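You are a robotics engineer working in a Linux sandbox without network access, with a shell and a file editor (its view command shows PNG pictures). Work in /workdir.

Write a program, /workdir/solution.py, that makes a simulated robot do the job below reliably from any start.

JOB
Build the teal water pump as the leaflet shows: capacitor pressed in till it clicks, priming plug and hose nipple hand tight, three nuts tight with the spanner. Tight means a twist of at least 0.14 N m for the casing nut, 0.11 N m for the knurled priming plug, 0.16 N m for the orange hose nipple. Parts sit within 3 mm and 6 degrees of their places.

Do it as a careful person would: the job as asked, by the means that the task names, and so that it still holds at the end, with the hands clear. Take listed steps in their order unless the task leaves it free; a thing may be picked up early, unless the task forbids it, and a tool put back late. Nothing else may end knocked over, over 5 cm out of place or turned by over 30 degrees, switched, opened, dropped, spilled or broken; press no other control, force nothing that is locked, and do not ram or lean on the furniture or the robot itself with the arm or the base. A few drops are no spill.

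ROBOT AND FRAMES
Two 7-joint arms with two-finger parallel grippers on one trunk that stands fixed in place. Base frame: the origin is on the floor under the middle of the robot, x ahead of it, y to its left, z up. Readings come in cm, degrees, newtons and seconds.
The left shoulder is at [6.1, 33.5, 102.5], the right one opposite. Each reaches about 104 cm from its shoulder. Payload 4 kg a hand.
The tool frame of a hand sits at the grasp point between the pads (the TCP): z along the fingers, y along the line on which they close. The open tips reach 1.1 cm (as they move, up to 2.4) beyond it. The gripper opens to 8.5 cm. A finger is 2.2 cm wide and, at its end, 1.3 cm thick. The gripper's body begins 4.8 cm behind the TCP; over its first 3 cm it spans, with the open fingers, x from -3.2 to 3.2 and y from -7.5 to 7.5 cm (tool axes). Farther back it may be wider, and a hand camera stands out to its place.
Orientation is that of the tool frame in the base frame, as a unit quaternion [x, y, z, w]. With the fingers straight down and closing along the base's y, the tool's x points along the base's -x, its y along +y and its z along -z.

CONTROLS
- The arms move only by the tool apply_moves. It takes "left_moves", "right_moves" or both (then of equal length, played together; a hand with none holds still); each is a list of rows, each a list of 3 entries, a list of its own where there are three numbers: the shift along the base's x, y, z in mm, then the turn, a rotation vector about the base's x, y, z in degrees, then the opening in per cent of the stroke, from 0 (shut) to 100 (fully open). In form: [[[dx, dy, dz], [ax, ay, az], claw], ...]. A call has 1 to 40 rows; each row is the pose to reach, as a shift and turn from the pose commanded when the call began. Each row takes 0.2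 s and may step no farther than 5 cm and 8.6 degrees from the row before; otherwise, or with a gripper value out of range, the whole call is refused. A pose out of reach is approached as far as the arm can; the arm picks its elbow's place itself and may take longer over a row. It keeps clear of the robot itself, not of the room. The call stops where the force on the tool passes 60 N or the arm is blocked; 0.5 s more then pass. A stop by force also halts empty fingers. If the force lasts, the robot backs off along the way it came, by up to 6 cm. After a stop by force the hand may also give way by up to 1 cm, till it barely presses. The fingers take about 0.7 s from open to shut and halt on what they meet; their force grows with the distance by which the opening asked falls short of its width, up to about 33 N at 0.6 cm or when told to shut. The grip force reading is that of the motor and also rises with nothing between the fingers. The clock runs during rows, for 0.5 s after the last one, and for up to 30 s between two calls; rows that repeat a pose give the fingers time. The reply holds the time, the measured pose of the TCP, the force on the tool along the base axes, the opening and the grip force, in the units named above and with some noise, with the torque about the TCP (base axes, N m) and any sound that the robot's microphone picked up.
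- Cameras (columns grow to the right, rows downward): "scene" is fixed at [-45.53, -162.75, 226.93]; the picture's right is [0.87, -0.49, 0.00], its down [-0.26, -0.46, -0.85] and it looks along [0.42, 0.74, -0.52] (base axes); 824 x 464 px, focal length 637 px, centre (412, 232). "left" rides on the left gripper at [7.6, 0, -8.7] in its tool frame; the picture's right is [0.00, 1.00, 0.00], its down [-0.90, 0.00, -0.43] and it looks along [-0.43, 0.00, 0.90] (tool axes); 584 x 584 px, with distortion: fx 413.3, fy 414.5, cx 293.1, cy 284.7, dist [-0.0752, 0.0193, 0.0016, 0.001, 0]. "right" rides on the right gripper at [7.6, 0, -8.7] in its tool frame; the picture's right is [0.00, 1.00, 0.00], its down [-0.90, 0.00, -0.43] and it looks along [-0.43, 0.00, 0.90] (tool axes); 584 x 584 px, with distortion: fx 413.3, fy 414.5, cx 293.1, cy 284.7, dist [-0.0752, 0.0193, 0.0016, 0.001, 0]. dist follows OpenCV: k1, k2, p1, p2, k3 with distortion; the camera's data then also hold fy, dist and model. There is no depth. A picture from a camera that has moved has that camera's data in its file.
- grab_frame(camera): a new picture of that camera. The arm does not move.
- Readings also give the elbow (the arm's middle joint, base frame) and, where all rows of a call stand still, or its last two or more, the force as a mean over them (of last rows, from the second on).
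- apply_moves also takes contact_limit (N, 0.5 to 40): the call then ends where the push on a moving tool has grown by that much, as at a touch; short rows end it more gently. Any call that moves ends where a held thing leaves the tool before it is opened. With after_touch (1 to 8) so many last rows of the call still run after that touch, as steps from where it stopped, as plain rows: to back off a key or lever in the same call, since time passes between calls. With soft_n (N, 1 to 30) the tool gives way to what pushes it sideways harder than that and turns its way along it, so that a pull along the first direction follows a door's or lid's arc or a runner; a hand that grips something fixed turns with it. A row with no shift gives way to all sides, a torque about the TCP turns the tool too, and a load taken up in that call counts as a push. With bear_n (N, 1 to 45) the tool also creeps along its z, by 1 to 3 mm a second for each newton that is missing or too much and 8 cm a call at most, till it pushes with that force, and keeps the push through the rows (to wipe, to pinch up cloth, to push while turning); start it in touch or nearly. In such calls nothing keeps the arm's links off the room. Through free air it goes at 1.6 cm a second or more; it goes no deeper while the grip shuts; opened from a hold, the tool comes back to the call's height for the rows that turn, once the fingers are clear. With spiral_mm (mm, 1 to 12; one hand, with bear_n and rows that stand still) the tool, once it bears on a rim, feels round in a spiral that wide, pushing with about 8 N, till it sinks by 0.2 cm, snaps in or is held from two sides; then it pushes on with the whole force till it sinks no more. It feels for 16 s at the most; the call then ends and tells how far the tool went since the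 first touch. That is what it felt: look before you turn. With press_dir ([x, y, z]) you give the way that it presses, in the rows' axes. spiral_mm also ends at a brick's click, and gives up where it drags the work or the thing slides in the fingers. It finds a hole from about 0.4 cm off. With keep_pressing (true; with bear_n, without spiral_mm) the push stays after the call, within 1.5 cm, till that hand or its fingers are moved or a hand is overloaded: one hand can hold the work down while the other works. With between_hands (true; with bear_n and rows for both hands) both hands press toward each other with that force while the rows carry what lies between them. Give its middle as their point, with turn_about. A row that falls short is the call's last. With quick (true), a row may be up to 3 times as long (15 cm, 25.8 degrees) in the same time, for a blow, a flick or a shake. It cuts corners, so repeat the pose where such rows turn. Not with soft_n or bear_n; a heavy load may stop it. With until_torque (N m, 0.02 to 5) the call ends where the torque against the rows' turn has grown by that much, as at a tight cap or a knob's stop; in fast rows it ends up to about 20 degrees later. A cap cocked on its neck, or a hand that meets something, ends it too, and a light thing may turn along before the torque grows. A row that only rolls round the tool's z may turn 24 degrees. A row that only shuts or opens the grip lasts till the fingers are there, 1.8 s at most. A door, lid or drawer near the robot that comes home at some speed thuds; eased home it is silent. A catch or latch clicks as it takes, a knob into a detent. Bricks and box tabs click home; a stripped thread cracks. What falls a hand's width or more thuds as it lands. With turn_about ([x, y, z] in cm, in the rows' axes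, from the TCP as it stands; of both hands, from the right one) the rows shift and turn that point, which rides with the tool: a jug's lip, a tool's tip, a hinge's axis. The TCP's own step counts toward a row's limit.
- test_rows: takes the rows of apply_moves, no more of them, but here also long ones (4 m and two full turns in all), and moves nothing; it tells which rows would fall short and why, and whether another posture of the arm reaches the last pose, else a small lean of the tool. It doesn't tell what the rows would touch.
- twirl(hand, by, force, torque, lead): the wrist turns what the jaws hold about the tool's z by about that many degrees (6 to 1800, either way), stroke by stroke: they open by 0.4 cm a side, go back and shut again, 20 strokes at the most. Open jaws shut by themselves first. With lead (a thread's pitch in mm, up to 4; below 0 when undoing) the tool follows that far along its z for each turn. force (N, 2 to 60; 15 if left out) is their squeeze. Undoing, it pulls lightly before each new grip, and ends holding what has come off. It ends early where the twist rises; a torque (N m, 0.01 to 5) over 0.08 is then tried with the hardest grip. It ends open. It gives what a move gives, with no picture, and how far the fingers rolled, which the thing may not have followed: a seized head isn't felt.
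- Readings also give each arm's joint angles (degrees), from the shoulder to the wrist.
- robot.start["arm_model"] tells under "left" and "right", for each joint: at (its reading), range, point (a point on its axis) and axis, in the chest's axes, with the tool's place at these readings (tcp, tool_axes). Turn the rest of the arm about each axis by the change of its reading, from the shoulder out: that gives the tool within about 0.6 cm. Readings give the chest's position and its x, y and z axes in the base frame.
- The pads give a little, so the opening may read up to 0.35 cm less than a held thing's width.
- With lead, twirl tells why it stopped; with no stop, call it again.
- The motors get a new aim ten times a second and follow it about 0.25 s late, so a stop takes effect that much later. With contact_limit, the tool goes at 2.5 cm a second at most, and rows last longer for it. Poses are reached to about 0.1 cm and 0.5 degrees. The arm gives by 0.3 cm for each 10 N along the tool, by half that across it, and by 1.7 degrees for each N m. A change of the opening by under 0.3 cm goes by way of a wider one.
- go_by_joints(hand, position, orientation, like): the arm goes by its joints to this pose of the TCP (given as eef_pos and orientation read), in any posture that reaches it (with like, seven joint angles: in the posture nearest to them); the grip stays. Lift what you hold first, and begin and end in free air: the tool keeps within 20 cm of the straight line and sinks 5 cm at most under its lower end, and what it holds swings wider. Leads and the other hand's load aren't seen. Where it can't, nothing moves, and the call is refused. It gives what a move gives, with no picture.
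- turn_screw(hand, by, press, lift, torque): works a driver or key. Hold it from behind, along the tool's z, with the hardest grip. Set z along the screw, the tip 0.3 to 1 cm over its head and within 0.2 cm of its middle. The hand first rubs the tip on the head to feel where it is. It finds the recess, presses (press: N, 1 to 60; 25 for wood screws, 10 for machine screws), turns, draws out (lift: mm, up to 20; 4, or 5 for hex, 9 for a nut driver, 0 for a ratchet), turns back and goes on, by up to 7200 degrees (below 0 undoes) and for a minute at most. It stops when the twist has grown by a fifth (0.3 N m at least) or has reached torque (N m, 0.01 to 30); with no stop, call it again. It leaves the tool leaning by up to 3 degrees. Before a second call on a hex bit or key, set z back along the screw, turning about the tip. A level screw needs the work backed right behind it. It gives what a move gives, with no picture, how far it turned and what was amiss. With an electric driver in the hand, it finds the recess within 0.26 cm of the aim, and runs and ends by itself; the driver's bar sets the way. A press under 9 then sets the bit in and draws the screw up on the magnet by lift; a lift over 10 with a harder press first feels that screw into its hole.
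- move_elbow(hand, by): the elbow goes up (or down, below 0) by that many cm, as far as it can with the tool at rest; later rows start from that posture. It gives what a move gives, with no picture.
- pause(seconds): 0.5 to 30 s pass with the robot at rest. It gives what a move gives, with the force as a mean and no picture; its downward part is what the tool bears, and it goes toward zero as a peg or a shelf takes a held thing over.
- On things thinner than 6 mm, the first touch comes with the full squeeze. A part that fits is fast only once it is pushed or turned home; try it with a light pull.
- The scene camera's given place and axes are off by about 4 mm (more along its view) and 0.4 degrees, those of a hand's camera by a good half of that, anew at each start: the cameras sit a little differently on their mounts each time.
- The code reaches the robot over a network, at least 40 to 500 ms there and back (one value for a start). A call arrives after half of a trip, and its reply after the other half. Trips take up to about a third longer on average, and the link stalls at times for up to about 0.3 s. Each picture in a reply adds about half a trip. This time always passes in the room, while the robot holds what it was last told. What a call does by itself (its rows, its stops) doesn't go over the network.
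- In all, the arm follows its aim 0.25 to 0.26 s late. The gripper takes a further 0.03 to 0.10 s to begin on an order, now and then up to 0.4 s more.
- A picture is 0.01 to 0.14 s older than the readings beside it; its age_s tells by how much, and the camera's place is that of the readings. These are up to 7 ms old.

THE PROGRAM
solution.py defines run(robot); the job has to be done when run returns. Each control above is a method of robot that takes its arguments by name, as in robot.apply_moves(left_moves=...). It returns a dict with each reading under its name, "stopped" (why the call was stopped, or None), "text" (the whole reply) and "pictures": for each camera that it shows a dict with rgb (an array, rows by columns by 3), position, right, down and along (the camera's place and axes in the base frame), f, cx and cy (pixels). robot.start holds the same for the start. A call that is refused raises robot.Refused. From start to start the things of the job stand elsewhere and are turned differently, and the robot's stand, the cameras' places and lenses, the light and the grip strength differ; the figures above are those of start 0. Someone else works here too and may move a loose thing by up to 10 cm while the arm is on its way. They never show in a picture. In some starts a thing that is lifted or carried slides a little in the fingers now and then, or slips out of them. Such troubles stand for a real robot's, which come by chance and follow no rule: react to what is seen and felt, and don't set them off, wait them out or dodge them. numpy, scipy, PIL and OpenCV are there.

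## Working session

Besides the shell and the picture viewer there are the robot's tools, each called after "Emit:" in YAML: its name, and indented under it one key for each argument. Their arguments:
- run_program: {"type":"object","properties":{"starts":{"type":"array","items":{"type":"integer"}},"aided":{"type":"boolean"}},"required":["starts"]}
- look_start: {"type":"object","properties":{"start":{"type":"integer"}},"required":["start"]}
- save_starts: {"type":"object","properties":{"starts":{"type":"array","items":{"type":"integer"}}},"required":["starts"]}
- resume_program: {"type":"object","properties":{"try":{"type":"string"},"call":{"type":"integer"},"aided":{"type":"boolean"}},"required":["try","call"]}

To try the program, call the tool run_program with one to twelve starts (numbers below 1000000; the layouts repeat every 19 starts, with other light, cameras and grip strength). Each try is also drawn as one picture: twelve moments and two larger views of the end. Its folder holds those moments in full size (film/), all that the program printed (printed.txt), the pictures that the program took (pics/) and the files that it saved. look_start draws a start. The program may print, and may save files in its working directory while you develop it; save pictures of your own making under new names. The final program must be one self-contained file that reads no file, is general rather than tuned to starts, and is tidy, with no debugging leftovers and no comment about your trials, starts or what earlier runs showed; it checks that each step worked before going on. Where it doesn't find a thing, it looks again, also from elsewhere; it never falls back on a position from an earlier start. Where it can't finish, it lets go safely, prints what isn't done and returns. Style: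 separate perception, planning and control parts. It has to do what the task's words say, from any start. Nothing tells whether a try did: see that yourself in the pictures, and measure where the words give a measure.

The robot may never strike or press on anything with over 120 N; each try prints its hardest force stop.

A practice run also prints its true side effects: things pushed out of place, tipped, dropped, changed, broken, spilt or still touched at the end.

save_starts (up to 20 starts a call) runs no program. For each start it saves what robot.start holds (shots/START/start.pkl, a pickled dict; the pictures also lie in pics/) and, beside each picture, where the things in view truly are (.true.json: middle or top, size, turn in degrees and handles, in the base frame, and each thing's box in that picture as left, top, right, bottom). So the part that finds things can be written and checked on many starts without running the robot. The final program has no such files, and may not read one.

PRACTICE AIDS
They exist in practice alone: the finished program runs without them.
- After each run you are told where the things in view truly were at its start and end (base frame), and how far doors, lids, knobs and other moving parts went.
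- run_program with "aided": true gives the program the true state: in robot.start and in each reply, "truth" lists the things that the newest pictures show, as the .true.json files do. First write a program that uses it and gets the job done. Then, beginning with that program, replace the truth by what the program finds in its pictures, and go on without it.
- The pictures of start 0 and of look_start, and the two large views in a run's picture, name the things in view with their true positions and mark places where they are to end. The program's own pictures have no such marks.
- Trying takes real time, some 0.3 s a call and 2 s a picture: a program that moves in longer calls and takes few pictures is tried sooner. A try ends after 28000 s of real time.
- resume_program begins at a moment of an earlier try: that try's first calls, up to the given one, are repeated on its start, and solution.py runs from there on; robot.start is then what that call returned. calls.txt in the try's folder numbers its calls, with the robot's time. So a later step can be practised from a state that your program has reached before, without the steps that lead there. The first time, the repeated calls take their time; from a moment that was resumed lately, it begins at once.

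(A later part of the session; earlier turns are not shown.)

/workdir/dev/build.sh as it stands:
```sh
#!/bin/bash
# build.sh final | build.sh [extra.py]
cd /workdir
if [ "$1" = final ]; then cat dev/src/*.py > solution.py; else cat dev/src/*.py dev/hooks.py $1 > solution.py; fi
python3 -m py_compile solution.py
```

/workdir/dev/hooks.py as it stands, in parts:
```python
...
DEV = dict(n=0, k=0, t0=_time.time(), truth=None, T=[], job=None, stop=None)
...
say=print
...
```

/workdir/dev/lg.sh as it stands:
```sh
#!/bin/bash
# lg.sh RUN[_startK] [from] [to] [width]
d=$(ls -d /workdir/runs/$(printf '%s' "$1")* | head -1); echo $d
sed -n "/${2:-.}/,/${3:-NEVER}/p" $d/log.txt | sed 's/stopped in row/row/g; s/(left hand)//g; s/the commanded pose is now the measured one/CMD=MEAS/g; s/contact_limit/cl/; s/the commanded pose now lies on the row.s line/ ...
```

View /workdir/runs/025_start1/film.png

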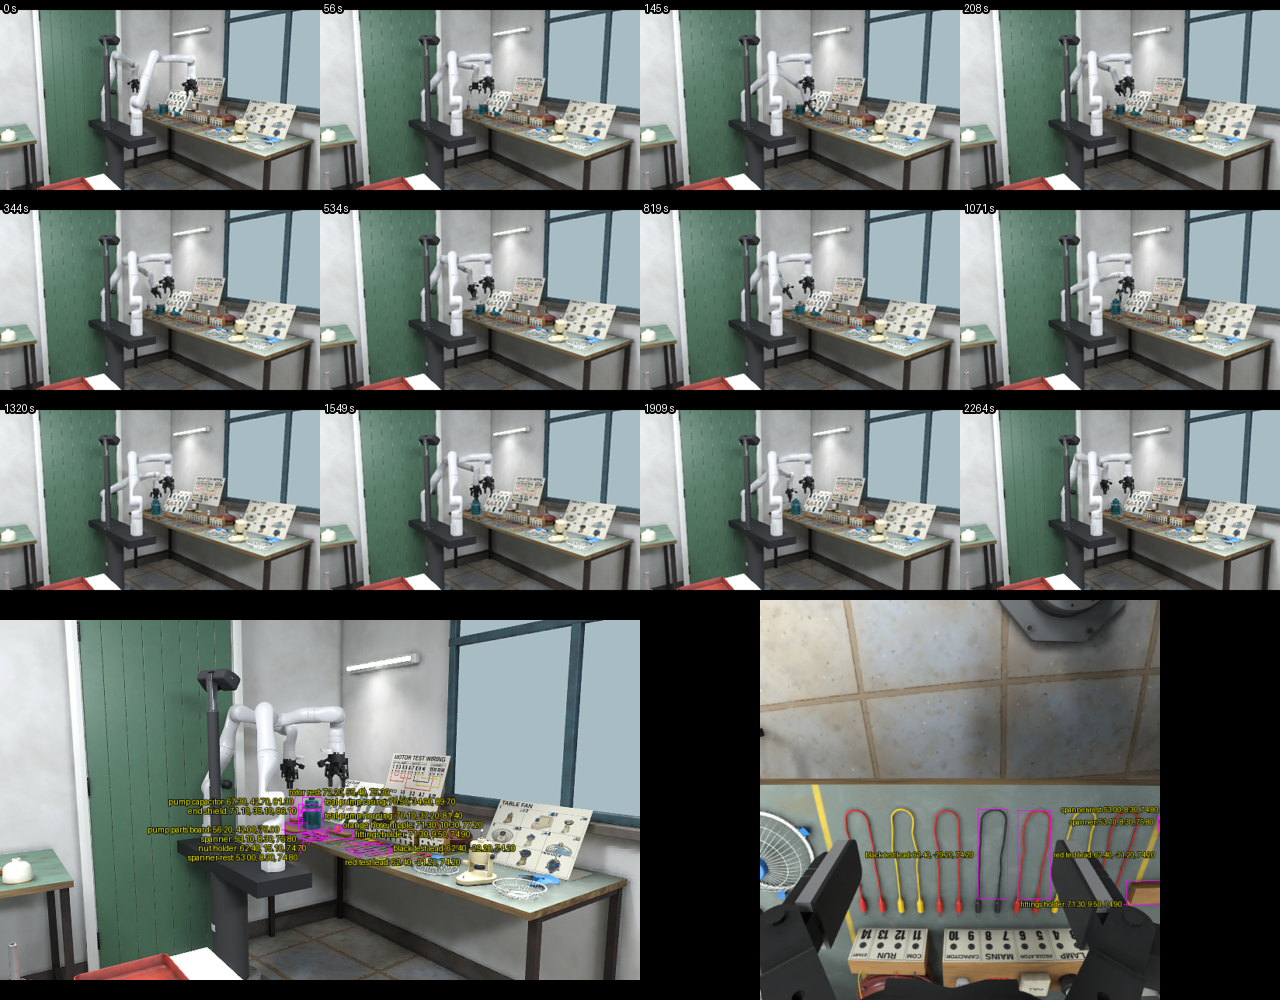

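```bash
cd /workdir; grep STEP runs/025_start1/log.txt; dev/lg.sh 025_start1 "STEP 9 " "STEP 10 " 230 | head -90
```

```text
STEP 0 finding the parts call 0 t0.0 real 0 cpu 1
STEP 1 fitting the capacitor call 26 t67.2 real 205 cpu 36
STEP 2 fitting the rotor call 71 t185.2 real 283 cpu 38
STEP 3 fitting the bearing call 180 t441.4 real 495 cpu 74
STEP 4 fitting the end shield call 210 t501.9 real 544 cpu 77
STEP 5 fitting the gasket call 240 t567.5 real 599 cpu 82
STEP 6 fitting the shaft seal call 271 t633.0 real 647 cpu 84
STEP 7 fitting the impeller call 302 t693.3 real 694 cpu 86
STEP 8 fitting the casing call 349 t780.4 real 763 cpu 90
STEP 9 running down nut 1 call 406 t912.8 real 903 cpu 98
STEP 10 running down nut 2 call 477 t1129.5 real 1270 cpu 101
STEP 11 running down nut 3 call 542 t1326.6 real 1689 cpu 105
STEP 12 tightening nut 1 call 620 t1536.7 real 2159 cpu 108
STEP 13 tightening nut 2 call 662 t1613.5 real 2359 cpu 110
/workdir/runs/025_start1
STEP 9 running down nut 1 call 406 t912.8 real 903 cpu 98
    fetch choose_grasp (np.float64(-0.37862300491894985), 0.0)
#407 go_by   t918.8 -> [63.08,15.07,96.83] y-0.5 l0.3 F[-0.1,-0.1,0.5] T[0.0,-0.03,0.02] w8.53 g0.1 e22 
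#408 apply [6] [0.0,0.0,-150.8] r0.0 c100  t921.2 -> [63.11,15.07,81.8] y-0.3 l0.3 F[0.6,-0.8,-0.9] T[-0.02,0.0,0.02] w8.53 g0.0 e21 
#409 apply [2] [0.0,0.0,0.0] r0.0 c27  t923.2 -> [63.11,15.06,81.83] y-0.5 l0.3 F[-0.1,0.8,0.7] T[-0.03,-0.01,0.03] w2.29 g0.0 e21 
#411 picture 80 
    spot detect nut (62.39,15.04,75.21) y-2.6 l0.0 s0.75 | (61.79,14.10,75.21) y-25.2 l0.0 s0.11
#412 apply [6] [-0.8,-0.6,-27.0] r2.2 c27 {'cl': 6} t927.8 -> [63.06,14.97,79.06] y-2.4 l0.3 F[0.9,-0.3,0.7] T[-0.01,-0.02,0.05] w2.29 g0.0 e21 
#413 apply [6] [0.0,0.0,-13.5] r0.0 c27 {'cl': 5} t930.0 -> [62.99,14.93,77.74] y-2.4 l0.3 F[-0.6,0.4,0.6] T[-0.02,-0.02,-0.04] w2.29 g0.0 e21 
#414 apply [4] [0.0,0.0,0.0] r0.0 c27  t931.8 -> [63.02,14.94,77.77] y-2.4 l0.3 F[-0.2,-0.4,0.4] T[0.02,-0.03,-0.02] w2.29 g0.0 e21 
#415 apply [4] [0.1,0.4,-0.0] r0.0 c27  t933.6 -> [63.06,15.02,77.74] y-2.4 l0.3 F[0.0,-0.5,-0.6] T[-0.02,0.0,-0.02] w2.29 g0.0 e21 
#416 apply [2] [0.0,0.0,0.0] r0.0 c0  t935.4 -> [63.06,15.02,77.76] y-2.4 l0.3 F[-1.0,-0.3,0.5] T[0.01,-0.01,0.01] w1.28 g34.8 e21 
#417 apply [3] [0.0,0.0,30.0] r0.0 c0  t937.0 -> [63.03,15.05,80.81] y-2.3 l0.3 F[0.7,0.3,0.2] T[-0.02,-0.03,-0.02] w1.28 g34.8 e21 
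#419 picture 81 T nut [62.3,15.1,78.5] y-92.0 t1
    check_hold in_hand nut (62.37,15.02,78.21) y-3.7 l0.7 change p[ 0.01 -0.04 -0.01] r[-0.6 -0.4 -1.1] s0.54
#420 apply [6] [-0.3,-0.2,161.4] r0.3 c0  t941.9 -> [62.99,15.11,96.99] y-2.3 l0.3 F[0.2,0.1,0.5] T[-0.02,0.04,0.02] w1.28 g35.2 e23 
#421 go_by   t945.8 -> [72.21,31.83,97.33] y-32.8 l15.0 F[0.1,0.1,-0.6] T[0.01,0.01,0.0] w1.28 g34.8 e34 
#423 picture 82 T nut [72.1,31.8,95.0] y-123.0 t15
    sight_pump refine (70.85,35.97,74.01) y-62.4 l0.0 d[ 0.04 -0.04  0.  ] dy0.4 s0.33
#424 apply [3] [17.6,-11.0,-15.0] r15.0 c0  t949.9 -> [74.03,30.57,95.85] y-32.7 l0.2 F[0.0,-0.6,0.0] T[0.01,-0.01,0.04] w1.28 g34.8 e31 
#425 apply [1] [0.0,0.0,-24.0] r0.0 c0  t951.3 -> [73.95,30.63,93.38] y-32.7 l0.2 F[0.2,0.0,-0.2] T[-0.01,-0.01,0.04] w1.28 g34.8 e31 
#427 picture 83 T nut [73.4,31.0,91.1] y-123.0 t1
    check_hold in_hand nut (73.44,31.00,90.91) y-32.6 l0.5 change p[0.03 0.05 0.07] r[0.  0.8 1.4] s0.50
    sight_stud refine (73.34,30.94,88.89) y0.0 l0.0 d[-0.1  -0.07  0.  ] dy0.0 s0.47
#428 apply [5] [-1.5,-1.0,-18.7] r0.0 c0  t955.9 -> [73.85,30.51,91.55] y-32.7 l0.2 F[0.1,-0.2,-0.1] T[0.05,0.01,-0.01] w1.28 g34.9 e31 
#429 apply [4] [0.1,0.4,0.2] r0.0 c0  t957.7 -> [73.9,30.6,91.57] y-32.6 l0.2 F[0.5,0.1,0.3] T[0.01,0.0,-0.02] w1.28 g34.4 e31 
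#430 apply [4] [-0.2,-0.1,0.1] r0.3 c0  t959.5 -> [73.9,30.59,91.6] y-33.2 l0.5 F[0.8,-0.3,-0.1] T[0.0,0.01,0.04] w1.28 g34.2 e30 
#431 apply [4] [-0.2,-0.0,-0.1] r0.6 c0  t961.3 -> [73.85,30.63,91.57] y-32.7 l0.3 F[0.4,1.0,0.3] T[0.0,0.0,0.01] w1.28 g34.6 e30 
#432 apply [4] [0.1,-0.3,0.1] r0.4 c0  t963.1 -> [73.86,30.62,91.65] y-32.6 l0.2 F[0.7,-0.5,0.2] T[0.0,0.02,0.01] w1.28 g34.3 e30 
#433 apply [4] [0.0,-0.2,-0.4] r0.0 c0  t964.9 -> [73.82,30.54,91.59] y-32.6 l0.2 F[0.4,-0.6,0.4] T[-0.01,0.02,-0.02] w1.28 g34.6 e31 
#434 apply [22] [-0.0,-0.0,-11.0] r0.0 c0 {'cl': 3} t968.7 -> [73.89,30.6,90.94] y-32.6 l0.2 F[0.4,0.3,-0.3] T[-0.04,-0.03,0.0] w1.28 g35.0 e31 row 13 : the force on the tool changed by as much as was asked; CMD=LINE,as far along 
    foot_height 14.44
    foot_height 14.44
#435 apply [8] [-5.6,-2.1,-0.5] r60.0 c11 {'until_torque': 0.06} t971.4 -> [73.25,30.27,90.92] y-92.8 l0.2 F[-0.4,-1.3,-0.1] T[-0.01,-0.01,0.01] w1.28 g18.2 e32 
#436 apply [5] [5.6,2.1,0.0] r60.0 c11 {'quick': True} t974.1 -> [73.85,30.6,90.83] y-32.5 l0.2 F[2.2,2.1,-0.5] T[0.02,-0.04,-0.04] w1.28 g17.7 e26 
#437 apply [8] [-5.6,-2.1,-0.2] r60.0 c11 {'until_torque': 0.06} t976.7 -> [73.27,30.29,90.82] y-92.6 l0.3 F[-1.6,0.0,0.0] T[-0.05,0.04,0.01] w1.28 g17.6 e27 
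#438 apply [5] [5.6,2.1,0.0] r60.0 c11 {'quick': True} t979.6 -> [73.88,30.57,90.93] y-32.9 l0.2 F[1.4,1.5,-0.1] T[0.05,-0.01,-0.02] w1.28 g18.7 e25 
#439 apply [32] [0.0,0.0,-0.8] r0.0 c11 {'quick': True} t991.6 -> [73.84,30.6,90.85] y-32.9 l0.2 F[2.7,1.4,2.1] T[0.05,-0.01,0.03] w1.28 g17.7 e25 
#440 apply [32] [0.0,0.0,-0.8] r0.0 c11 {'quick': True} t1003.1 -> [73.88,30.55,90.72] y-32.6 l0.0 F[1.3,-0.3,0.4] T[0.07,0.0,0.0] w1.28 g18.2 e25 
#441 apply [32] [0.0,0.0,-0.8] r0.0 c11 {'quick': True} t1014.8 -> [73.86,30.6,90.61] y-32.6 l0.3 F[0.1,0.8,0.1] T[0.05,-0.03,0.02] w1.28 g18.0 e25 
#442 apply [32] [0.0,0.0,-0.8] r0.0 c11 {'quick': True} t1026.3 -> [73.85,30.57,90.68] y-32.6 l0.3 F[1.9,1.7,1.0] T[0.04,-0.03,-0.04] w1.33 g18.1 e25 
#443 apply [32] [0.0,0.0,-0.8] r0.0 c11 {'quick': True} t1037.6 -> [73.84,30.58,90.5] y-32.6 l0.3 F[0.2,0.6,0.4] T[0.02,-0.07,0.03] w1.29 g21.8 e25 
#444 apply [32] [0.0,0.0,-0.8] r0.0 c11 {'quick': True} t1049.0 -> [73.84,30.57,90.46] y-32.9 l0.3 F[0.1,-0.1,2.6] T[0.06,-0.02,0.0] w1.29 g18.3 e25 
#445 apply [8] [-5.6,-2.1,-0.2] r60.0 c11 {'until_torque': 0.06} t1051.7 -> [73.23,30.23,90.45] y-92.8 l0.2 F[-1.3,-2.4,2.7] T[0.0,0.0,-0.01] w1.29 g17.9 e26 
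#446 apply [5] [5.6,2.1,0.0] r60.0 c11 {'quick': True} t1054.5 -> [73.82,30.56,90.38] y-32.6 l0.3 F[0.3,-0.1,0.5] T[-0.03,0.02,0.01] w1.29 g17.6 e25 
#447 apply [8] [-5.6,-2.1,-0.2] r60.0 c11 {'until_torque': 0.06} t1057.3 -> [73.23,30.25,90.38] y-92.9 l0.3 F[-1.5,-0.9,0.9] T[0.01,0.06,-0.01] w1.29 g18.1 e26 
#448 apply [5] [5.6,2.1,0.0] r60.0 c11 {'quick': True} t1060.1 -> [73.78,30.59,90.39] y-32.6 l0.2 F[-0.8,0.9,-0.1] T[-0.05,0.02,-0.03] w1.29 g17.7 e24 
#449 apply [8] [-5.6,-2.1,-0.2] r60.0 c11 {'until_torque': 0.06} t1062.8 -> [73.24,30.29,90.37] y-92.8 l0.2 F[-1.8,0.6,1.7] T[0.03,-0.03,0.01] w1.29 g18.3 e25 
#450 apply [5] [5.6,2.1,0.0] r60.0 c11 {'quick': True} t1065.6 -> [73.86,30.55,90.32] y-32.6 l0.3 F[-1.1,0.3,0.7] T[-0.05,-0.01,0.01] w1.29 g18.3 e25 
#451 apply [8] [-5.6,-2.1,-0.2] r60.0 c11 {'until_torque': 0.06} t1068.3 -> [73.23,30.23,90.31] y-92.9 l0.2 F[-1.2,-2.3,0.1] T[-0.06,-0.03,0.02] w1.29 g17.2 e25 
#452 apply [5] [5.6,2.1,0.0] r60.0 c11 {'quick': True} t1071.1 -> [73.84,30.56,90.31] y-32.8 l0.5 F[-0.2,-1.0,0.6] T[0.0,-0.02,0.02] w1.29 g17.9 e25 
#453 apply [8] [-5.6,-2.1,-0.2] r60.0 c11 {'until_torque': 0.06} t1073.8 -> [73.24,30.26,90.28] y-93.0 l0.2 F[-1.4,-2.2,-0.1] T[-0.03,0.01,-0.01] w1.29 g18.2 e24 
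#454 apply [5] [5.6,2.1,0.0] r60.0 c11 {'quick': True} t1076.6 -> [73.88,30.51,90.31] y-32.8 l0.4 F[3.2,-0.4,0.3] T[-0.03,-0.03,-0.02] w1.29 g17.8 e24 
#455 apply [8] [-5.6,-2.1,-0.2] r60.0 c11 {'until_torque': 0.06} t1079.3 -> [73.2,30.16,90.3] y-92.8 l0.5 F[-1.7,-3.5,0.2] T[-0.05,0.08,0.02] w1.29 g17.8 e24 
#456 apply [5] [5.6,2.1,0.0] r60.0 c11 {'quick': True} t1082.1 -> [73.81,30.53,90.23] y-32.8 l0.2 F[-0.2,-0.3,-0.2] T[0.01,-0.01,0.03] w1.29 g18.5 e24 
#457 apply [8] [-5.6,-2.1,-0.2] r60.0 c11 {'until_torque': 0.06} t1084.8 -> [73.2,30.24,90.22] y-92.8 l0.2 F[-1.2,-1.9,0.6] T[0.0,-0.01,0.01] w1.29 g17.9 e24 
#458 apply [5] [5.6,2.1,0.0] r60.0 c11 {'quick': True} t1087.7 -> [73.83,30.55,90.24] y-32.5 l0.3 F[-0.8,-0.7,0.2] T[0.03,-0.04,0.0] w1.34 g17.6 e23 
#459 apply [8] [-5.6,-2.1,-0.2] r60.0 c11 {'until_torque': 0.06} t1090.3 -> [73.2,30.23,90.19] y-92.8 l0.4 F[0.1,-2.9,-0.1] T[-0.01,-0.01,0.0] w1.34 g18.3 e23 
#460 apply [5] [5.6,2.1,0.0] r60.0 c11 {'quick': True} t1093.2 -> [73.8,30.56,90.23] y-32.6 l0.1 F[0.3,0.3,-0.2] T[0.0,0.02,0.01] w1.29 g17.6 e23 
#461 apply [8] [-5.6,-2.1,-0.2] r60.0 c11 {'until_torque': 0.06} t1095.9 -> [73.21,30.27,90.23] y-93.0 l0.1 F[-0.9,-2.1,0.7] T[-0.01,-0.01,0.03] w1.29 g17.7 e23 
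#462 apply [5] [5.6,2.1,0.0] r60.0 c11 {'quick': True} t1098.8 -> [73.82,30.54,90.22] y-32.9 l0.3 F[0.1,-0.3,0.2] T[0.03,-0.03,0.03] w1.29 g17.8 e23 
#463 apply [8] [-5.6,-2.1,-0.2] r60.0 c11 {'until_torque': 0.06} t1101.5 -> [73.21,30.23,90.2] y-92.9 l0.4 F[-2.6,-1.5,-0.6] T[-0.05,0.0,0.06] w1.29 g17.2 e23 
#464 apply [5] [5.6,2.1,0.0] r60.0 c11 {'quick': True} t1104.3 -> [73.79,30.55,90.17] y-32.6 l0.0 F[0.2,0.9,-0.5] T[-0.01,0.03,0.06] w1.29 g17.8 e23 
#465 apply [8] [-5.6,-2.1,-0.2] r60.0 c11 {'until_torque': 0.06} t1107.6 -> [73.44,30.29,90.18] y-72.3 l0.2 F[-1.4,-0.3,0.1] T[0.0,0.0,0.01] w1.29 g17.9 e23 row 6 : the torque grew by the amount asked; CMD=MEAS
#466 apply [2] [0.0,0.0,0.0] r0.0 c19  t1109.0 -> [73.44,30.29,90.18] y-72.3 l0.1 F[1.1,0.7,0.3] T[0.02,0.02,0.0] w1.63 g0.0 e23 
#467 apply [2] [0.0,0.0,0.0] r0.0 c11  t1110.6 -> [73.44,30.29,90.18] y-72.3 l0.1 F[-0.4,0.6,-0.3] T[-0.01,0.03,0.03] w1.28 g17.8 e23 
#468 apply [3] [-1.7,0.7,-0.4] r20.5 c11 {'until_torque': 0.06} t1112.6 -> [73.24,30.28,90.16] y-92.8 l0.3 F[-2.6,-1.3,1.4] T[-0.05,0.07,0.04] w1.31 g18.3 e23 
#469 apply [5] [5.6,2.1,0.0] r60.0 c11 {'quick': True} t1115.5 -> [73.78,30.57,90.1] y-32.6 l0.3 F[-0.5,-0.3,-0.4] T[-0.05,0.05,0.0] w1.3 g17.2 e23 
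#470 apply [8] [-5.6,-2.1,-0.1] r60.0 c11 {'until_torque': 0.06} t1118.7 -> [73.53,30.33,90.11] y-65.8 l0.5 F[-0.9,-0.9,1.1] T[-0.05,-0.04,0.01] w1.3 g17.6 e23 row 5 : the torque grew by the amount asked; CMD=MEAS
#471 apply [2] [0.0,0.0,0.0] r0.0 c19  t1120.1 -> [73.53,30.33,90.12] y-65.8 l0.3 F[0.5,0.7,1.3] T[0.01,0.01,0.01] w1.65 g0.1 e23 
#472 apply [2] [0.0,0.0,0.0] r0.0 c11  t1121.7 -> [73.53,30.33,90.11] y-65.8 l0.4 F[-0.3,0.2,-0.7] T[-0.06,0.02,-0.04] w1.3 g18.2 e23 
#473 apply [4] [-2.6,0.3,0.2] r27.0 c11 {'until_torque': 0.06} t1123.2 -> [73.4,30.29,90.13] y-75.6 l0.3 F[0.6,-0.8,0.2] T[-0.01,-0.04,-0.06] w1.3 g18.4 e22 row 3 : the torque grew by the amount asked; CMD=MEAS
#474 apply [2] [0.0,0.0,0.0] r0.0 c19  t1124.7 -> [73.4,30.29,90.13] y-75.6 l0.3 F[-0.1,-0.1,0.4] T[0.01,0.04,0.01] w1.63 g0.0 e22 
#475 apply [2] [0.0,0.0,0.0] r0.0 c11  t1126.2 -> [73.4,30.29,90.13] y-75.6 l0.3 F[-0.5,-1.3,-0.3] T[0.02,0.04,0.0] w1.29 g18.5 e22 
#476 apply [2] [0.0,0.0,0.0] r0.0 c22  t1127.9 -> [73.4,30.29,90.13] y-75.6 l0.3 F[-0.3,-1.2,-0.4] T[0.03,0.01,-0.01] w1.97 g0.0 e22 
#477 apply [3] [0.0,0.0,40.0] r0.0 c22  t1129.5 -> [73.42,30.24,94.14] y-75.6 l0.3 F[0.4,-0.2,0.3] T[0.02,-0.02,-0.02] w1.97 g0.1 e24 
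STEP 10 running down nut 2 call 477 t1129.5 real 1270 cpu 101
```

```bash
cd /workdir; dev/lg.sh 025_start1 "STEP 12 " "STEP 13 " 200 | tail -62; head -c 1500 runs/025_start1/calls.txt; grep -rn "mean" runs/*/printed.txt runs/*/log.txt | head -5 | cut -c1-300
```

```text
/workdir/runs/025_start1
STEP 12 tightening nut 1 call 620 t1536.7 real 2159 cpu 108
    fetch choose_grasp (np.float64(99.67434476549755), 0.0)
#621 apply [1] [0.1,0.2,27.2] r0.1 c22  t1537.9 -> [64.45,36.75,96.97] y-31.0 l0.0 F[0.1,-0.5,0.9] T[0.0,-0.02,-0.01] w1.93 g0.0 e19 
#622 go_by   t1548.6 -> [53.07,8.3,96.94] y99.7 l0.2 F[-0.3,0.3,0.5] T[-0.05,0.04,0.0] w1.93 g0.0 e20 
#623 apply [5] [0.0,0.0,-147.3] r0.0 c22  t1550.6 -> [52.99,8.29,82.18] y99.7 l0.3 F[0.0,-1.2,0.5] T[-0.02,0.0,0.0] w1.93 g0.0 e18 
#624 apply [2] [0.0,0.0,0.0] r0.0 c28  t1552.2 -> [53.0,8.29,82.21] y99.7 l0.2 F[-0.5,0.5,-0.8] T[0.02,-0.02,-0.02] w2.45 g0.1 e18 
#626 picture 96 T housing [70.0,37.2,81.4] y-153.0 t0; casing [70.6,34.6,89.7] y-153.0 t0
    spot detect spanner (51.78,15.71,75.31) y-80.9 l0.0 s0.66
#627 apply [6] [-0.6,-0.7,-27.0] r0.5 c28 {'cl': 6} t1556.9 -> [52.96,8.19,79.48] y99.1 l0.3 F[0.9,-0.3,-0.7] T[-0.01,-0.01,0.0] w2.45 g0.1 e17 
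#628 apply [8] [0.0,0.0,-20.0] r0.0 c28 {'cl': 5} t1559.5 -> [53.01,8.2,77.46] y99.1 l0.3 F[-0.5,-0.2,-0.4] T[-0.01,0.01,0.0] w2.45 g0.0 e16 
#629 apply [4] [0.0,0.0,0.0] r0.0 c28  t1561.3 -> [53.02,8.2,77.47] y99.1 l0.3 F[0.2,0.8,0.4] T[0.02,0.0,-0.01] w2.45 g0.1 e16 
#630 apply [2] [0.0,0.0,0.0] r0.0 c0  t1563.1 -> [53.02,8.2,77.47] y99.1 l0.3 F[-0.2,0.9,0.2] T[-0.01,-0.01,0.03] w1.36 g35.1 e16 
#631 apply [3] [0.0,0.0,30.0] r0.0 c0  t1564.8 -> [53.0,8.17,80.52] y99.1 l0.2 F[0.1,-0.4,-1.6] T[-0.06,0.01,0.03] w1.36 g34.5 e17 
#633 picture 97 T spanner [53.1,8.3,78.8] y-80.0 t2
    check_hold in_hand spanner (51.80,15.73,78.42) y-80.0 l0.4 change p[-0.02  0.06  0.09] r[0.1 0.4 0.8] s0.62
    tighten spanner_sweep [ -81.4 -143.4]
#634 apply [6] [-0.1,-0.2,164.3] r0.3 c0  t1569.9 -> [53.06,8.15,96.96] y99.1 l0.3 F[0.7,0.0,-0.8] T[0.04,-0.01,-0.01] w1.36 g34.8 e21 
#635 go_by   t1573.3 -> [71.21,23.55,96.85] y73.7 l0.9 F[0.0,-0.1,-1.1] T[-0.04,0.0,-0.01] w1.36 g34.5 e28 
#636 apply [2] [0.0,0.0,-55.7] r0.0 c0  t1574.7 -> [71.15,23.6,91.3] y73.7 l0.8 F[0.1,0.4,-0.2] T[-0.01,-0.04,0.01] w1.36 g35.0 e27 
#638 picture 98 T nut [73.2,30.9,87.9] y154.0 t0; spanner [71.2,23.5,89.4] y-105.0 t1
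    sight_ring refine (73.20,30.74,89.10) y-105.4 l0.2 d[-0.08 -0.18 -0.06] dy0.0 s0.51
    sight_ring refine (73.25,30.86,88.89) y0.0 l0.0 d[-0.08  0.02  0.  ] dy0.0 s0.72
#639 apply [6] [-14.5,6.9,0.0] r12.2 c0  t1579.3 -> [69.76,24.19,91.36] y61.4 l0.7 F[-0.2,-0.3,-0.3] T[0.0,0.0,0.02] w1.36 g35.6 e28 
#641 picture 99 T spanner [69.7,24.0,89.5] y-118.0 t1
    sight_ring refine (73.32,30.74,89.11) y-117.7 l0.1 d[ 0.02  0.03 -0.04] dy0.0 s0.58
    sight_ring refine (73.25,30.86,88.89) y0.0 l0.0 d[-0.08  0.03  0.  ] dy0.0 s0.78
#642 apply [4] [-0.5,1.0,0.0] r0.1 c0  t1583.5 -> [69.61,24.27,91.32] y61.4 l0.7 F[-0.1,-0.3,0.3] T[0.05,0.01,0.0] w1.36 g34.5 e28 
#644 picture 100 T spanner [69.6,24.1,89.4] y-118.0 t1
    sight_ring refine (73.21,30.81,89.04) y-117.7 l0.1 d[ 0.05 -0.01 -0.02] dy0.0 s0.56
    sight_ring refine (73.27,30.86,88.89) y0.0 l0.0 d[-0.06  0.02  0.  ] dy0.0 s0.87
#645 apply [4] [4.0,-1.4,0.0] r3.1 c0  t1587.7 -> [69.99,24.15,91.3] y64.3 l0.6 F[0.6,-0.7,0.2] T[-0.02,-0.01,0.03] w1.36 g34.9 e28 
#647 picture 101 T spanner [70.0,24.0,89.4] y-115.0 t1
    sight_ring refine (73.28,30.87,89.03) y-114.9 l0.2 d[-0.    0.01  0.01] dy0.0 s0.54
    sight_ring refine (73.27,30.85,88.89) y0.0 l0.0 d[-0.06  0.01  0.  ] dy0.0 s0.85
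#648 apply [1] [0.0,0.0,0.0] r0.0 c0  t1591.3 -> [69.99,24.15,91.3] y64.3 l0.6 F[-0.5,-0.8,-0.4] T[0.02,0.01,-0.02] w1.36 g34.7 e28 
    foot_height 15.03
#649 apply [6] [-0.0,-0.0,-9.3] r0.0 c0  t1593.6 -> [70.0,24.16,90.36] y64.2 l0.6 F[0.1,-0.6,0.3] T[0.02,-0.01,0.01] w1.36 g34.8 e28 
#650 pause   t1595.1 -> [70.0,24.16,90.4] y64.2 l0.6 F[-0.2,0.6,-0.3] T[0.01,-0.01,0.05] w1.36 g34.7 e28 
#651 apply [3] [-0.0,-0.0,-2.0] r0.0 c0  t1596.7 -> [70.0,24.17,90.13] y64.3 l0.6 F[0.0,-0.4,-1.1] T[-0.06,0.01,0.01] w1.36 g34.7 e28 
#652 pause   t1598.2 -> [70.0,24.17,90.16] y64.3 l0.6 F[-0.1,-0.3,-1.8] T[0.03,0.0,0.0] w1.36 g35.1 e28 
#653 apply [3] [-0.0,-0.0,-2.0] r0.0 c0  t1599.8 -> [70.02,24.14,89.98] y64.3 l0.7 F[-2.4,-1.1,-0.5] T[-0.05,0.04,0.07] w1.36 g34.7 e28 
#654 apply [2] [-3.4,1.8,0.0] r3.0 c0  t1601.2 -> [69.7,24.33,89.98] y61.6 l0.7 F[-1.6,-1.6,0.4] T[-0.07,0.06,0.0] w1.36 g35.4 e28 
#655 pause   t1602.8 -> [69.71,24.33,89.94] y61.6 l0.6 F[-0.9,-0.1,0.6] T[0.05,-0.02,0.0] w1.36 g34.8 e28 
    twist -0.055
#656 apply [2] [-3.3,2.0,0.0] r3.0 c0  t1604.2 -> [69.33,24.48,89.93] y58.6 l0.3 F[-2.2,-2.8,-1.3] T[-0.02,0.03,0.12] w1.36 g34.7 e28 
#657 pause   t1605.8 -> [69.4,24.5,90.0] y58.6 l0.5 F[-2.2,-3.6,-0.6] T[0.06,-0.01,0.11] w1.36 g34.5 e28 
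    twist 0.110
#658 apply [2] [-3.2,2.1,0.0] r3.0 c0  t1607.3 -> [69.11,24.64,89.97] y56.0 l0.7 F[-1.4,-3.0,-2.8] T[0.0,0.03,0.45] w1.36 g35.3 e28 
#659 pause   t1608.9 -> [69.06,24.67,89.98] y55.7 l0.9 F[-1.6,-4.2,0.4] T[0.19,0.01,0.28] w1.36 g34.6 e28 
    twist 0.358
#660 apply [1] [3.2,-2.1,0.0] r3.0 c0  t1610.1 -> [69.34,24.55,90.01] y58.3 l0.7 F[-1.9,-2.8,-0.7] T[0.01,-0.04,0.05] w1.36 g34.6 e28 
    foot_height 13.72
#661 apply [4] [0.0,0.0,14.6] r0.0 c0  t1611.9 -> [69.36,24.62,91.51] y58.4 l0.5 F[0.2,0.3,-0.2] T[-0.01,0.0,-0.01] w1.36 g35.3 e28 
#662 apply [3] [0.0,0.0,40.0] r0.0 c0  t1613.5 -> [69.38,24.57,95.43] y58.4 l0.5 F[-0.1,-0.1,-1.1] T[-0.01,0.03,0.01] w1.36 g34.5 e28 
STEP 13 tightening nut 2 call 662 t1613.5 real 2359 cpu 110
1 6.5 s go_by_joints
2 16.9 s go_by_joints
3 18.4 s pause
4 18.9 s grab_frame
5 21.7 s go_by_joints
6 23.2 s pause
7 23.7 s grab_frame
8 27.6 s go_by_joints
9 29.1 s pause
10 29.6 s grab_frame
11 32.4 s go_by_joints
12 34.0 s pause
13 34.5 s grab_frame
14 41.8 s go_by_joints
15 43.3 s pause
16 43.8 s grab_frame
17 48.7 s go_by_joints
18 50.2 s pause
19 50.7 s grab_frame
20 55.6 s go_by_joints
21 57.1 s pause
22 57.6 s grab_frame
23 64.5 s go_by_joints
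24 65.7 s apply_moves
25 67.2 s pause
26 67.7 s grab_frame
27 99.1 s apply_moves
28 103.3 s go_by_joints
29 104.9 s apply_moves
30 106.7 s apply_moves
31 108.2 s pause
32 108.7 s grab_frame
33 113.0 s apply_moves
34 115.3 s apply_moves
35 118.8 s apply_moves
36 120.4 s apply_moves
37 122.0 s apply_moves
38 123.6 s apply_moves
39 126.0 s go_by_joints
40 127.5 s pause
41 128.1 s grab_frame
42 132.1 s go_by_joints
43 134.3 s apply_moves
44 135.9 s apply_moves
45 137.4 s pause
46 137.9 s grab_frame
47 140.5 s apply_moves
48 144.3 s apply_moves
49 146.1 s apply_moves
50 147.9 s apply_moves
51 149.5 s apply_moves
52 151.1 s pause
53 151.5 s grab_frame
54 153.9 s apply_moves
55 156.8 s go_by_joints
56 158.3 s pause
57 158.8 s grab_frame
58 161.9 s apply_moves
59 163.4 s pause
60 163.9 s grab_frame
61 167.3 s apply_moves
62 169.2 s apply_moves
63 172.0 s apply_moves
64 175.3 s apply_moves
65 177.0 s apply_moves
66 178.6 s apply_moves
67 180.0 s apply_moves
68 181.9 s go_by_joints
69 183.7 s apply_moves
70 185.2 s pause
71 185.7 s grab_f
```

```bash
cd /workdir; grep -h "sight_stud" runs/025*/log.txt | cut -c1-120; grep -h "sight_pump" runs/025*/log.txt | awk '{print $NF}' | tr '\n' ' '; grep -h "PRINT" runs/025*/log.txt | sort | uniq -c | sort -rn | head -40
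```

```text
    sight_stud refine (73.34,30.94,88.89) y0.0 l0.0 d[-0.1  -0.07  0.  ] dy0.0 s0.47
    sight_stud refine (73.82,40.55,88.89) y0.0 l0.0 d[-0.05  0.03  0.  ] dy0.0 s0.51
    sight_stud refine (73.83,40.54,88.89) y0.0 l0.0 d[-0.05  0.02  0.  ] dy0.0 s0.61
    sight_stud refine (65.15,36.21,88.89) y0.0 l0.0 d[-0.08  0.07  0.  ] dy0.0 s0.71
    sight_stud refine (65.12,36.21,88.89) y0.0 l0.0 d[-0.12  0.03  0.  ] dy0.0 s0.69
    sight_stud refine (73.30,31.11,88.95) y0.0 l0.0 d[0.06 0.   0.  ] dy0.0 s0.50
    sight_stud refine (73.84,40.80,88.95) y0.0 l0.0 d[0.03 0.02 0.  ] dy0.0 s0.56
    sight_stud refine (73.23,31.01,88.90) y0.0 l0.0 d[ 0.02 -0.06  0.  ] dy0.0 s0.49
    sight_stud refine (73.82,40.63,88.90) y0.0 l0.0 d[-0.03  0.09  0.  ] dy0.0 s0.61
    sight_stud refine (65.11,36.31,88.90) y0.0 l0.0 d[-0.1   0.14  0.  ] dy0.0 s0.56
    sight_stud refine (65.09,36.31,88.90) y0.0 l0.0 d[-0.13  0.15  0.  ] dy0.0 s0.57
    sight_stud refine (65.34,36.88,88.90) y0.0 l0.0 d[-0.13  0.16  0.  ] dy0.0 s0.58
    sight_stud refine (65.43,37.20,88.90) y0.0 l0.0 d[-0.12  0.15  0.  ] dy0.0 s0.55
    sight_stud refine (65.44,37.27,88.90) y0.0 l0.0 d[-0.1   0.24  0.  ] dy0.0 s0.16
    sight_stud refine (65.39,37.11,88.90) y0.0 l0.0 d[-0.12  0.08  0.  ] dy0.0 s0.26
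    sight_stud refine (73.28,31.80,88.95) y0.0 l0.0 d[ 0.09 -0.    0.  ] dy0.0 s0.47
    sight_stud refine (72.85,31.37,88.92) y0.0 l0.0 d[-0.01 -0.02  0.  ] dy0.0 s0.40
    sight_stud refine (73.74,30.70,88.86) y0.0 l0.0 d[-0.04 -0.02  0.  ] dy0.0 s0.49
    sight_stud refine (73.89,40.32,88.86) y0.0 l0.0 d[0.02 0.01 0.  ] dy0.0 s0.58
s0.68 s0.69 s0.65 s0.55 s0.57 s0.69 s0.62 s0.66 s0.47 s0.43 s0.57 s0.33 s0.36 s0.34 s0.49 s0.50 s0.67 s0.68 s0.61 s0.56 s0.58 s0.71 s0.63 s0.63 s0.58 s0.50 s0.58 s0.34 s0.33 s0.63 s0.66 s0.63 s0.68 s0.60 s0.56 s0.53 s0.70 s0.59 s0.63 s0.41 s0.37 s0.54 s0.34 s0.30 s0.31 s0.41 s0.37 s0.37 s0.36 s0.37 s0.36 s0.66 s0.69 s0.65 s0.58 s0.57 s0.70 s0.66 s0.66 s0.59 s0.54 s0.55 s0.68 s0.60 s0.63 s0.49 s0.44 s0.59 s0.32 s0.25 s0.26 s0.24 s0.27 s0.25 s0.25 s0.64 s0.68 s0.60 s0.53 s0.53 s0.68 s0.51 s0.50 s0.41 s0.42 s0.57 s0.34 s0.27 s0.30 s0.29 s0.28 s0.28 s0.28 s0.69 s0.70 s0.68 s0.68 s0.68 s0.69 s0.69 s0.65 s0.66 s0.66 s0.66 s0.67 s0.67 s0.68 s0.55 s0.66 s0.59 s0.53 s0.54 s0.69 s0.60 s0.60 s0.42 s0.39 s0.56 s0.32 s0.33      13 PRINT running down nut 2: the pump was not where it had been
     12 PRINT fitting the capacitor: it stops short of its seat
     10 PRINT running down nut 2: the nut is not to be found
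      8 PRINT fitting the rotor: the rotor is not to be found
      7 PRINT running down nut 3: it doesn't go over the stud
      6 PRINT tightening nut 2: the ring doesn't go on
      5 PRINT fitting the gasket: the gasket is not to be found
      4 PRINT Not done: running down nut 2; running down nut 3; tightening nut 1; tightening nut 2; tightening nut 3; tightening nut 1 again; tightening nut 2 again; tightening nut 3 again; putting the spanner back; screwing in the priming plug; screwing in the hose nipple
      2 PRINT setting down what is held: a place is out of the arm's reach
      2 PRINT fitting the rotor: the elbow would swing out too far
      2 PRINT fitting the end shield: it was not where it had been
      2 PRINT Not done: fitting the capacitor; fitting the rotor; fitting the bearing; fitting the end shield; fitting the gasket; fitting the shaft seal; fitting the impeller; fitting the casing; running down nut 1; running down nut 2; running down nut 3; tightening nut 1; tightening nut 2; tightening nut 3; tightening nut 1 again; tightening nut 2 again; tightening nut 3 again; putting the spanner back; screwing in the priming plug; screwing in the hose nipple
      1 PRINT setting down what is held: it slipped out of the fingers
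      1 PRINT running down nut 2: the fingers met something beside the nut
      1 PRINT running down nut 2: it is no longer between the fingers
      1 PRINT running down nut 2: it doesn't go over the stud
      1 PRINT rss 413 real 1208 calls 461 t 1044.5 cpu 78
      1 PRINT rss 406 real 3752 calls 1081 t 2264.2 cpu 121
      1 PRINT rss 406 real 1674 calls 623 t 1201.6 cpu 85
      1 PRINT rss 406 real 1399 calls 669 t 1232.2 cpu 108
      1 PRINT rss 405 real 1418 calls 591 t 1284.2 cpu 102
      1 PRINT rss 405 real 1204 calls 468 t 913.0 cpu 79
      1 PRINT rss 397 real 713 calls 353 t 743.7 cpu 78
      1 PRINT rss 234 real 588 calls 258 t 521.8 cpu 110
      1 PRINT rss 233 real 388 calls 150 t 312.7 cpu 43
      1 PRINT rss 228 real 389 calls 152 t 284.5 cpu 46
      1 PRINT fitting the shaft seal: the fingers did not close on it
      1 PRINT fitting the shaft seal: it was not where it had been
      1 PRINT fitting the shaft seal: it slipped out of the fingers
      1 PRINT fitting the impeller: the fingers met something
      1 PRINT fitting the gasket: it is not seen in its place
      1 PRINT fitting the end shield: the fingers did not close on it
      1 PRINT Traceback (most recent call last):
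      1 PRINT Not done: tightening nut 2; tightening nut 3; tightening nut 1 again; tightening nut 2 again; tightening nut 3 again; putting the spanner back; screwing in the priming plug; screwing in the hose nipple
      1 PRINT Not done: running down nut 3; tightening nut 1; tightening nut 2; tightening nut 3; tightening nut 1 again; tightening nut 2 again; tightening nut 3 again; putting the spanner back; screwing in the priming plug; screwing in the hose nipple
      1 PRINT Not done: fitting the rotor; fitting the bearing; fitting the end shield; fitting the gasket; fitting the shaft seal; fitting the impeller; fitting the casing; running down nut 1; running down nut 2; running down nut 3; tightening nut 1; tightening nut 2; tightening nut 3; tightening nut 1 again; tightening nut 2 again; tightening nut 3 again; putting the spanner back; screwing in the priming plug; screwing in the hose nipple
      1 PRINT Not done: fitting the gasket; fitting the shaft seal; fitting the impeller; fitting the casing; running down nut 1; running down nut 2; running down nut 3; tightening nut 1; tightening nut 2; tightening nut 3; tightening nut 1 again; tightening nut 2 again; tightening nut 3 again; putting the spanner back; screwing in the priming plug; screwing in the hose nipple
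```

```bash
cd /workdir; cat > dev/e.py <<'EOF'
def body(robot):
    for s in (0.5,0.5,2.0,2.0,2.0,5.0,5.0):
        r=robot.pause(seconds=s)
        say({k:v for k,v in r.items() if k not in ('text','truth','pictures') and not k.startswith(('right','chest'))})
    say(r['text'])
    r=robot.apply_moves(left_moves=[[[0,0,0],[0,0,0],100]]*8); say(r['text']); say(list(r))
DEV['body']=body
EOF
dev/build.sh dev/e.py
```

```text
(no output)
```

Emit:
run_program:
  starts: [0]
  aided: true

```text
start 0: the program ran to its end; ended at 23 s after 8 calls; force stops 0; side effects: none; picture: runs/026_start0/film.png
truly, at the start (base frame, cm): teal pump housing middle [74.6, 29.9, 81.4], turned -90.0 degrees; pump rotor middle [80.2, 56.5, 82.3], turned -95.0 degrees; pump bearing middle [57.4, 43.0, 75.5], turned -96.0 degrees; end shield middle [74.0, 43.7, 75.3], turned -87.0 degrees; red gasket middle [58.3, 52.1, 76.1], turned -96.0 degrees; shaft seal middle [56.8, 37.0, 75.7], turned -96.0 degrees; brass impeller middle [56.1, 30.0, 75.7], turned -96.0 degrees; teal pump casing middle [80.5, 14.8, 77.1], turned -101.0 degrees; pump capacitor middle [68.5, 6.2, 78.7], turned -90.0 degrees; casing nut middle [60.9, 19.8, 75.5], turned -82.0 degrees; casing nut middle [61.5, 15.3, 75.5], turned -82.0 degrees; casing nut middle [62.1, 10.8, 75.5], turned -82.0 degrees; knurled priming plug middle [68.5, 19.9, 76.1], turned -90.0 degrees; orange hose nipple middle [68.5, 13.5, 77.2], turned -90.0 degrees; pump parts board middle [57.3, 42.2, 75.0], turned -96.0 degrees; spanner middle [55.3, 9.4, 75.8], turned -92.0 degrees
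truly, at the end (base frame, cm): teal pump housing middle [74.6, 29.9, 81.4], turned -90.0 degrees; pump rotor middle [80.2, 56.5, 82.3], turned -95.0 degrees; pump bearing middle [57.4, 43.0, 75.5], turned -96.0 degrees; end shield middle [74.0, 43.7, 75.3], turned -87.0 degrees; red gasket middle [58.3, 52.1, 76.1], turned -96.0 degrees; shaft seal middle [56.8, 37.0, 75.7], turned -96.0 degrees; brass impeller middle [56.1, 30.0, 75.7], turned -96.0 degrees; teal pump casing middle [80.5, 14.8, 77.1], turned -101.0 degrees; pump capacitor middle [68.5, 6.2, 78.7], turned -90.0 degrees; casing nut middle [60.9, 19.8, 75.5], turned -82.0 degrees; casing nut middle [61.5, 15.3, 75.5], turned -82.0 degrees; casing nut middle [62.1, 10.8, 75.5], turned -82.0 degrees; knurled priming plug middle [68.5, 19.9, 76.1], turned -90.0 degrees; orange hose nipple middle [68.5, 13.5, 77.2], turned -90.0 degrees; pump parts board middle [57.3, 42.2, 75.0], turned -96.0 degrees; spanner middle [55.3, 9.4, 75.8], turned -92.0 degrees
.7, 77.0, -23.9, 82.6, -144.5], 'left_elbow': [27.68, 28.29, 138.37]}
{'stopped': None, 't': 20.9, 'left_eef_pos': [53.5, 45.98, 102.94], 'left_orientation': [0.0, 1.0, 0.0, 0.0], 'left_force': [0.1, 1.1, -0.9], 'left_mean force': [-0.01, 0.05, -0.01], 'left_wrist_torque': [-0.02, 0.0, -0.02], 'left_width': 8.54, 'left_grip_force': 0.0, 'left_joint angles': [14.0, 31.3, 50.7, 77.0, -23.9, 82.6, -144.5], 'left_elbow': [27.68, 28.29, 138.37]}
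t: 20.9
left_eef_pos: [53.5, 45.98, 102.94]
left_orientation: [0.0, 1.0, 0.0, 0.0]
left_force: [0.1, 1.1, -0.9]
left_mean force: [-0.01, 0.05, -0.01]
left_wrist_torque: [-0.02, 0.0, -0.02]
left_width: 8.54
left_grip_force: 0.0
left_joint angles: [14.0, 31.3, 50.7, 77.0, -23.9, 82.6, -144.5]
left_elbow: [27.68, 28.29, 138.37]
right_eef_pos: [37.56, 2.46, 109.54]
right_orientation: [0.0, 1.0, 0.0, 0.0]
right_force: [0.0, 0.8, 0.0]
right_mean force: [-0.07, -0.14, -0.01]
right_wrist_torque: [0.01, -0.01, 0.05]
right_width: 8.5
right_grip_force: 0.0
right_joint angles: [49.1, 22.4, 1.5, 69.3, -0.6, 88.4, 132.3]
right_elbow: [16.89, -21.2, 141.17]
chest position: [-0.01, -0.02, 102.47]
chest axes: [[1.0, 0.0, 0.0], [0.0, 1.0, 0.0], [0.0, 0.0, 1.0]]
t: 23.1
left_eef_pos: [53.5, 45.98, 102.94]
left_orientation: [0.0, 1.0, 0.0, 0.0]
left_force: [-0.5, 0.0, 0.3]
left_mean force: [0.08, 0.07, -0.06]
left_wrist_torque: [-0.01, 0.03, 0.03]
left_width: 8.54
left_grip_force: 0.1
left_joint angles: [14.0, 31.3, 50.7, 77.0, -23.9, 82.6, -144.5]
left_elbow: [27.68, 28.29, 138.37]
right_eef_pos: [37.56, 2.46, 109.54]
right_orientation: [0.0, 1.0, 0.0, 0.0]
right_force: [0.4, 0.1, 0.2]
right_mean force: [0.1, 0.05, -0.08]
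right_wrist_torque: [-0.01, 0.01, 0.01]
right_width: 8.5
right_grip_force: 0.0
right_joint angles: [49.1, 22.4, 1.5, 69.3, -0.6, 88.4, 132.3]
right_elbow: [16.89, -21.2, 141.17]
left joints allow a turn about the tool's z of: [360.0, -60.0]
chest position: [-0.01, -0.02, 102.47]
chest axes: [[1.0, 0.0, 0.0], [0.0, 1.0, 0.0], [0.0, 0.0, 1.0]]
['stopped', 'text', 't', 'left_eef_pos', 'left_orientation', 'left_force', 'left_mean force', 'left_wrist_torque', 'left_width', 'left_grip_force', 'left_joint angles', 'left_elbow', 'right_eef_pos', 'right_orientation', 'right_force', 'right_mean force', 'right_wrist_torque', 'right_width', 'right_grip_force', 'right_joint angles', 'right_elbow', "left joints allow a turn about the tool's z of", 'chest position', 'chest axes', 'truth', 'pictures']
rss 99 real 9 calls 8 t 23.1 cpu 1
```

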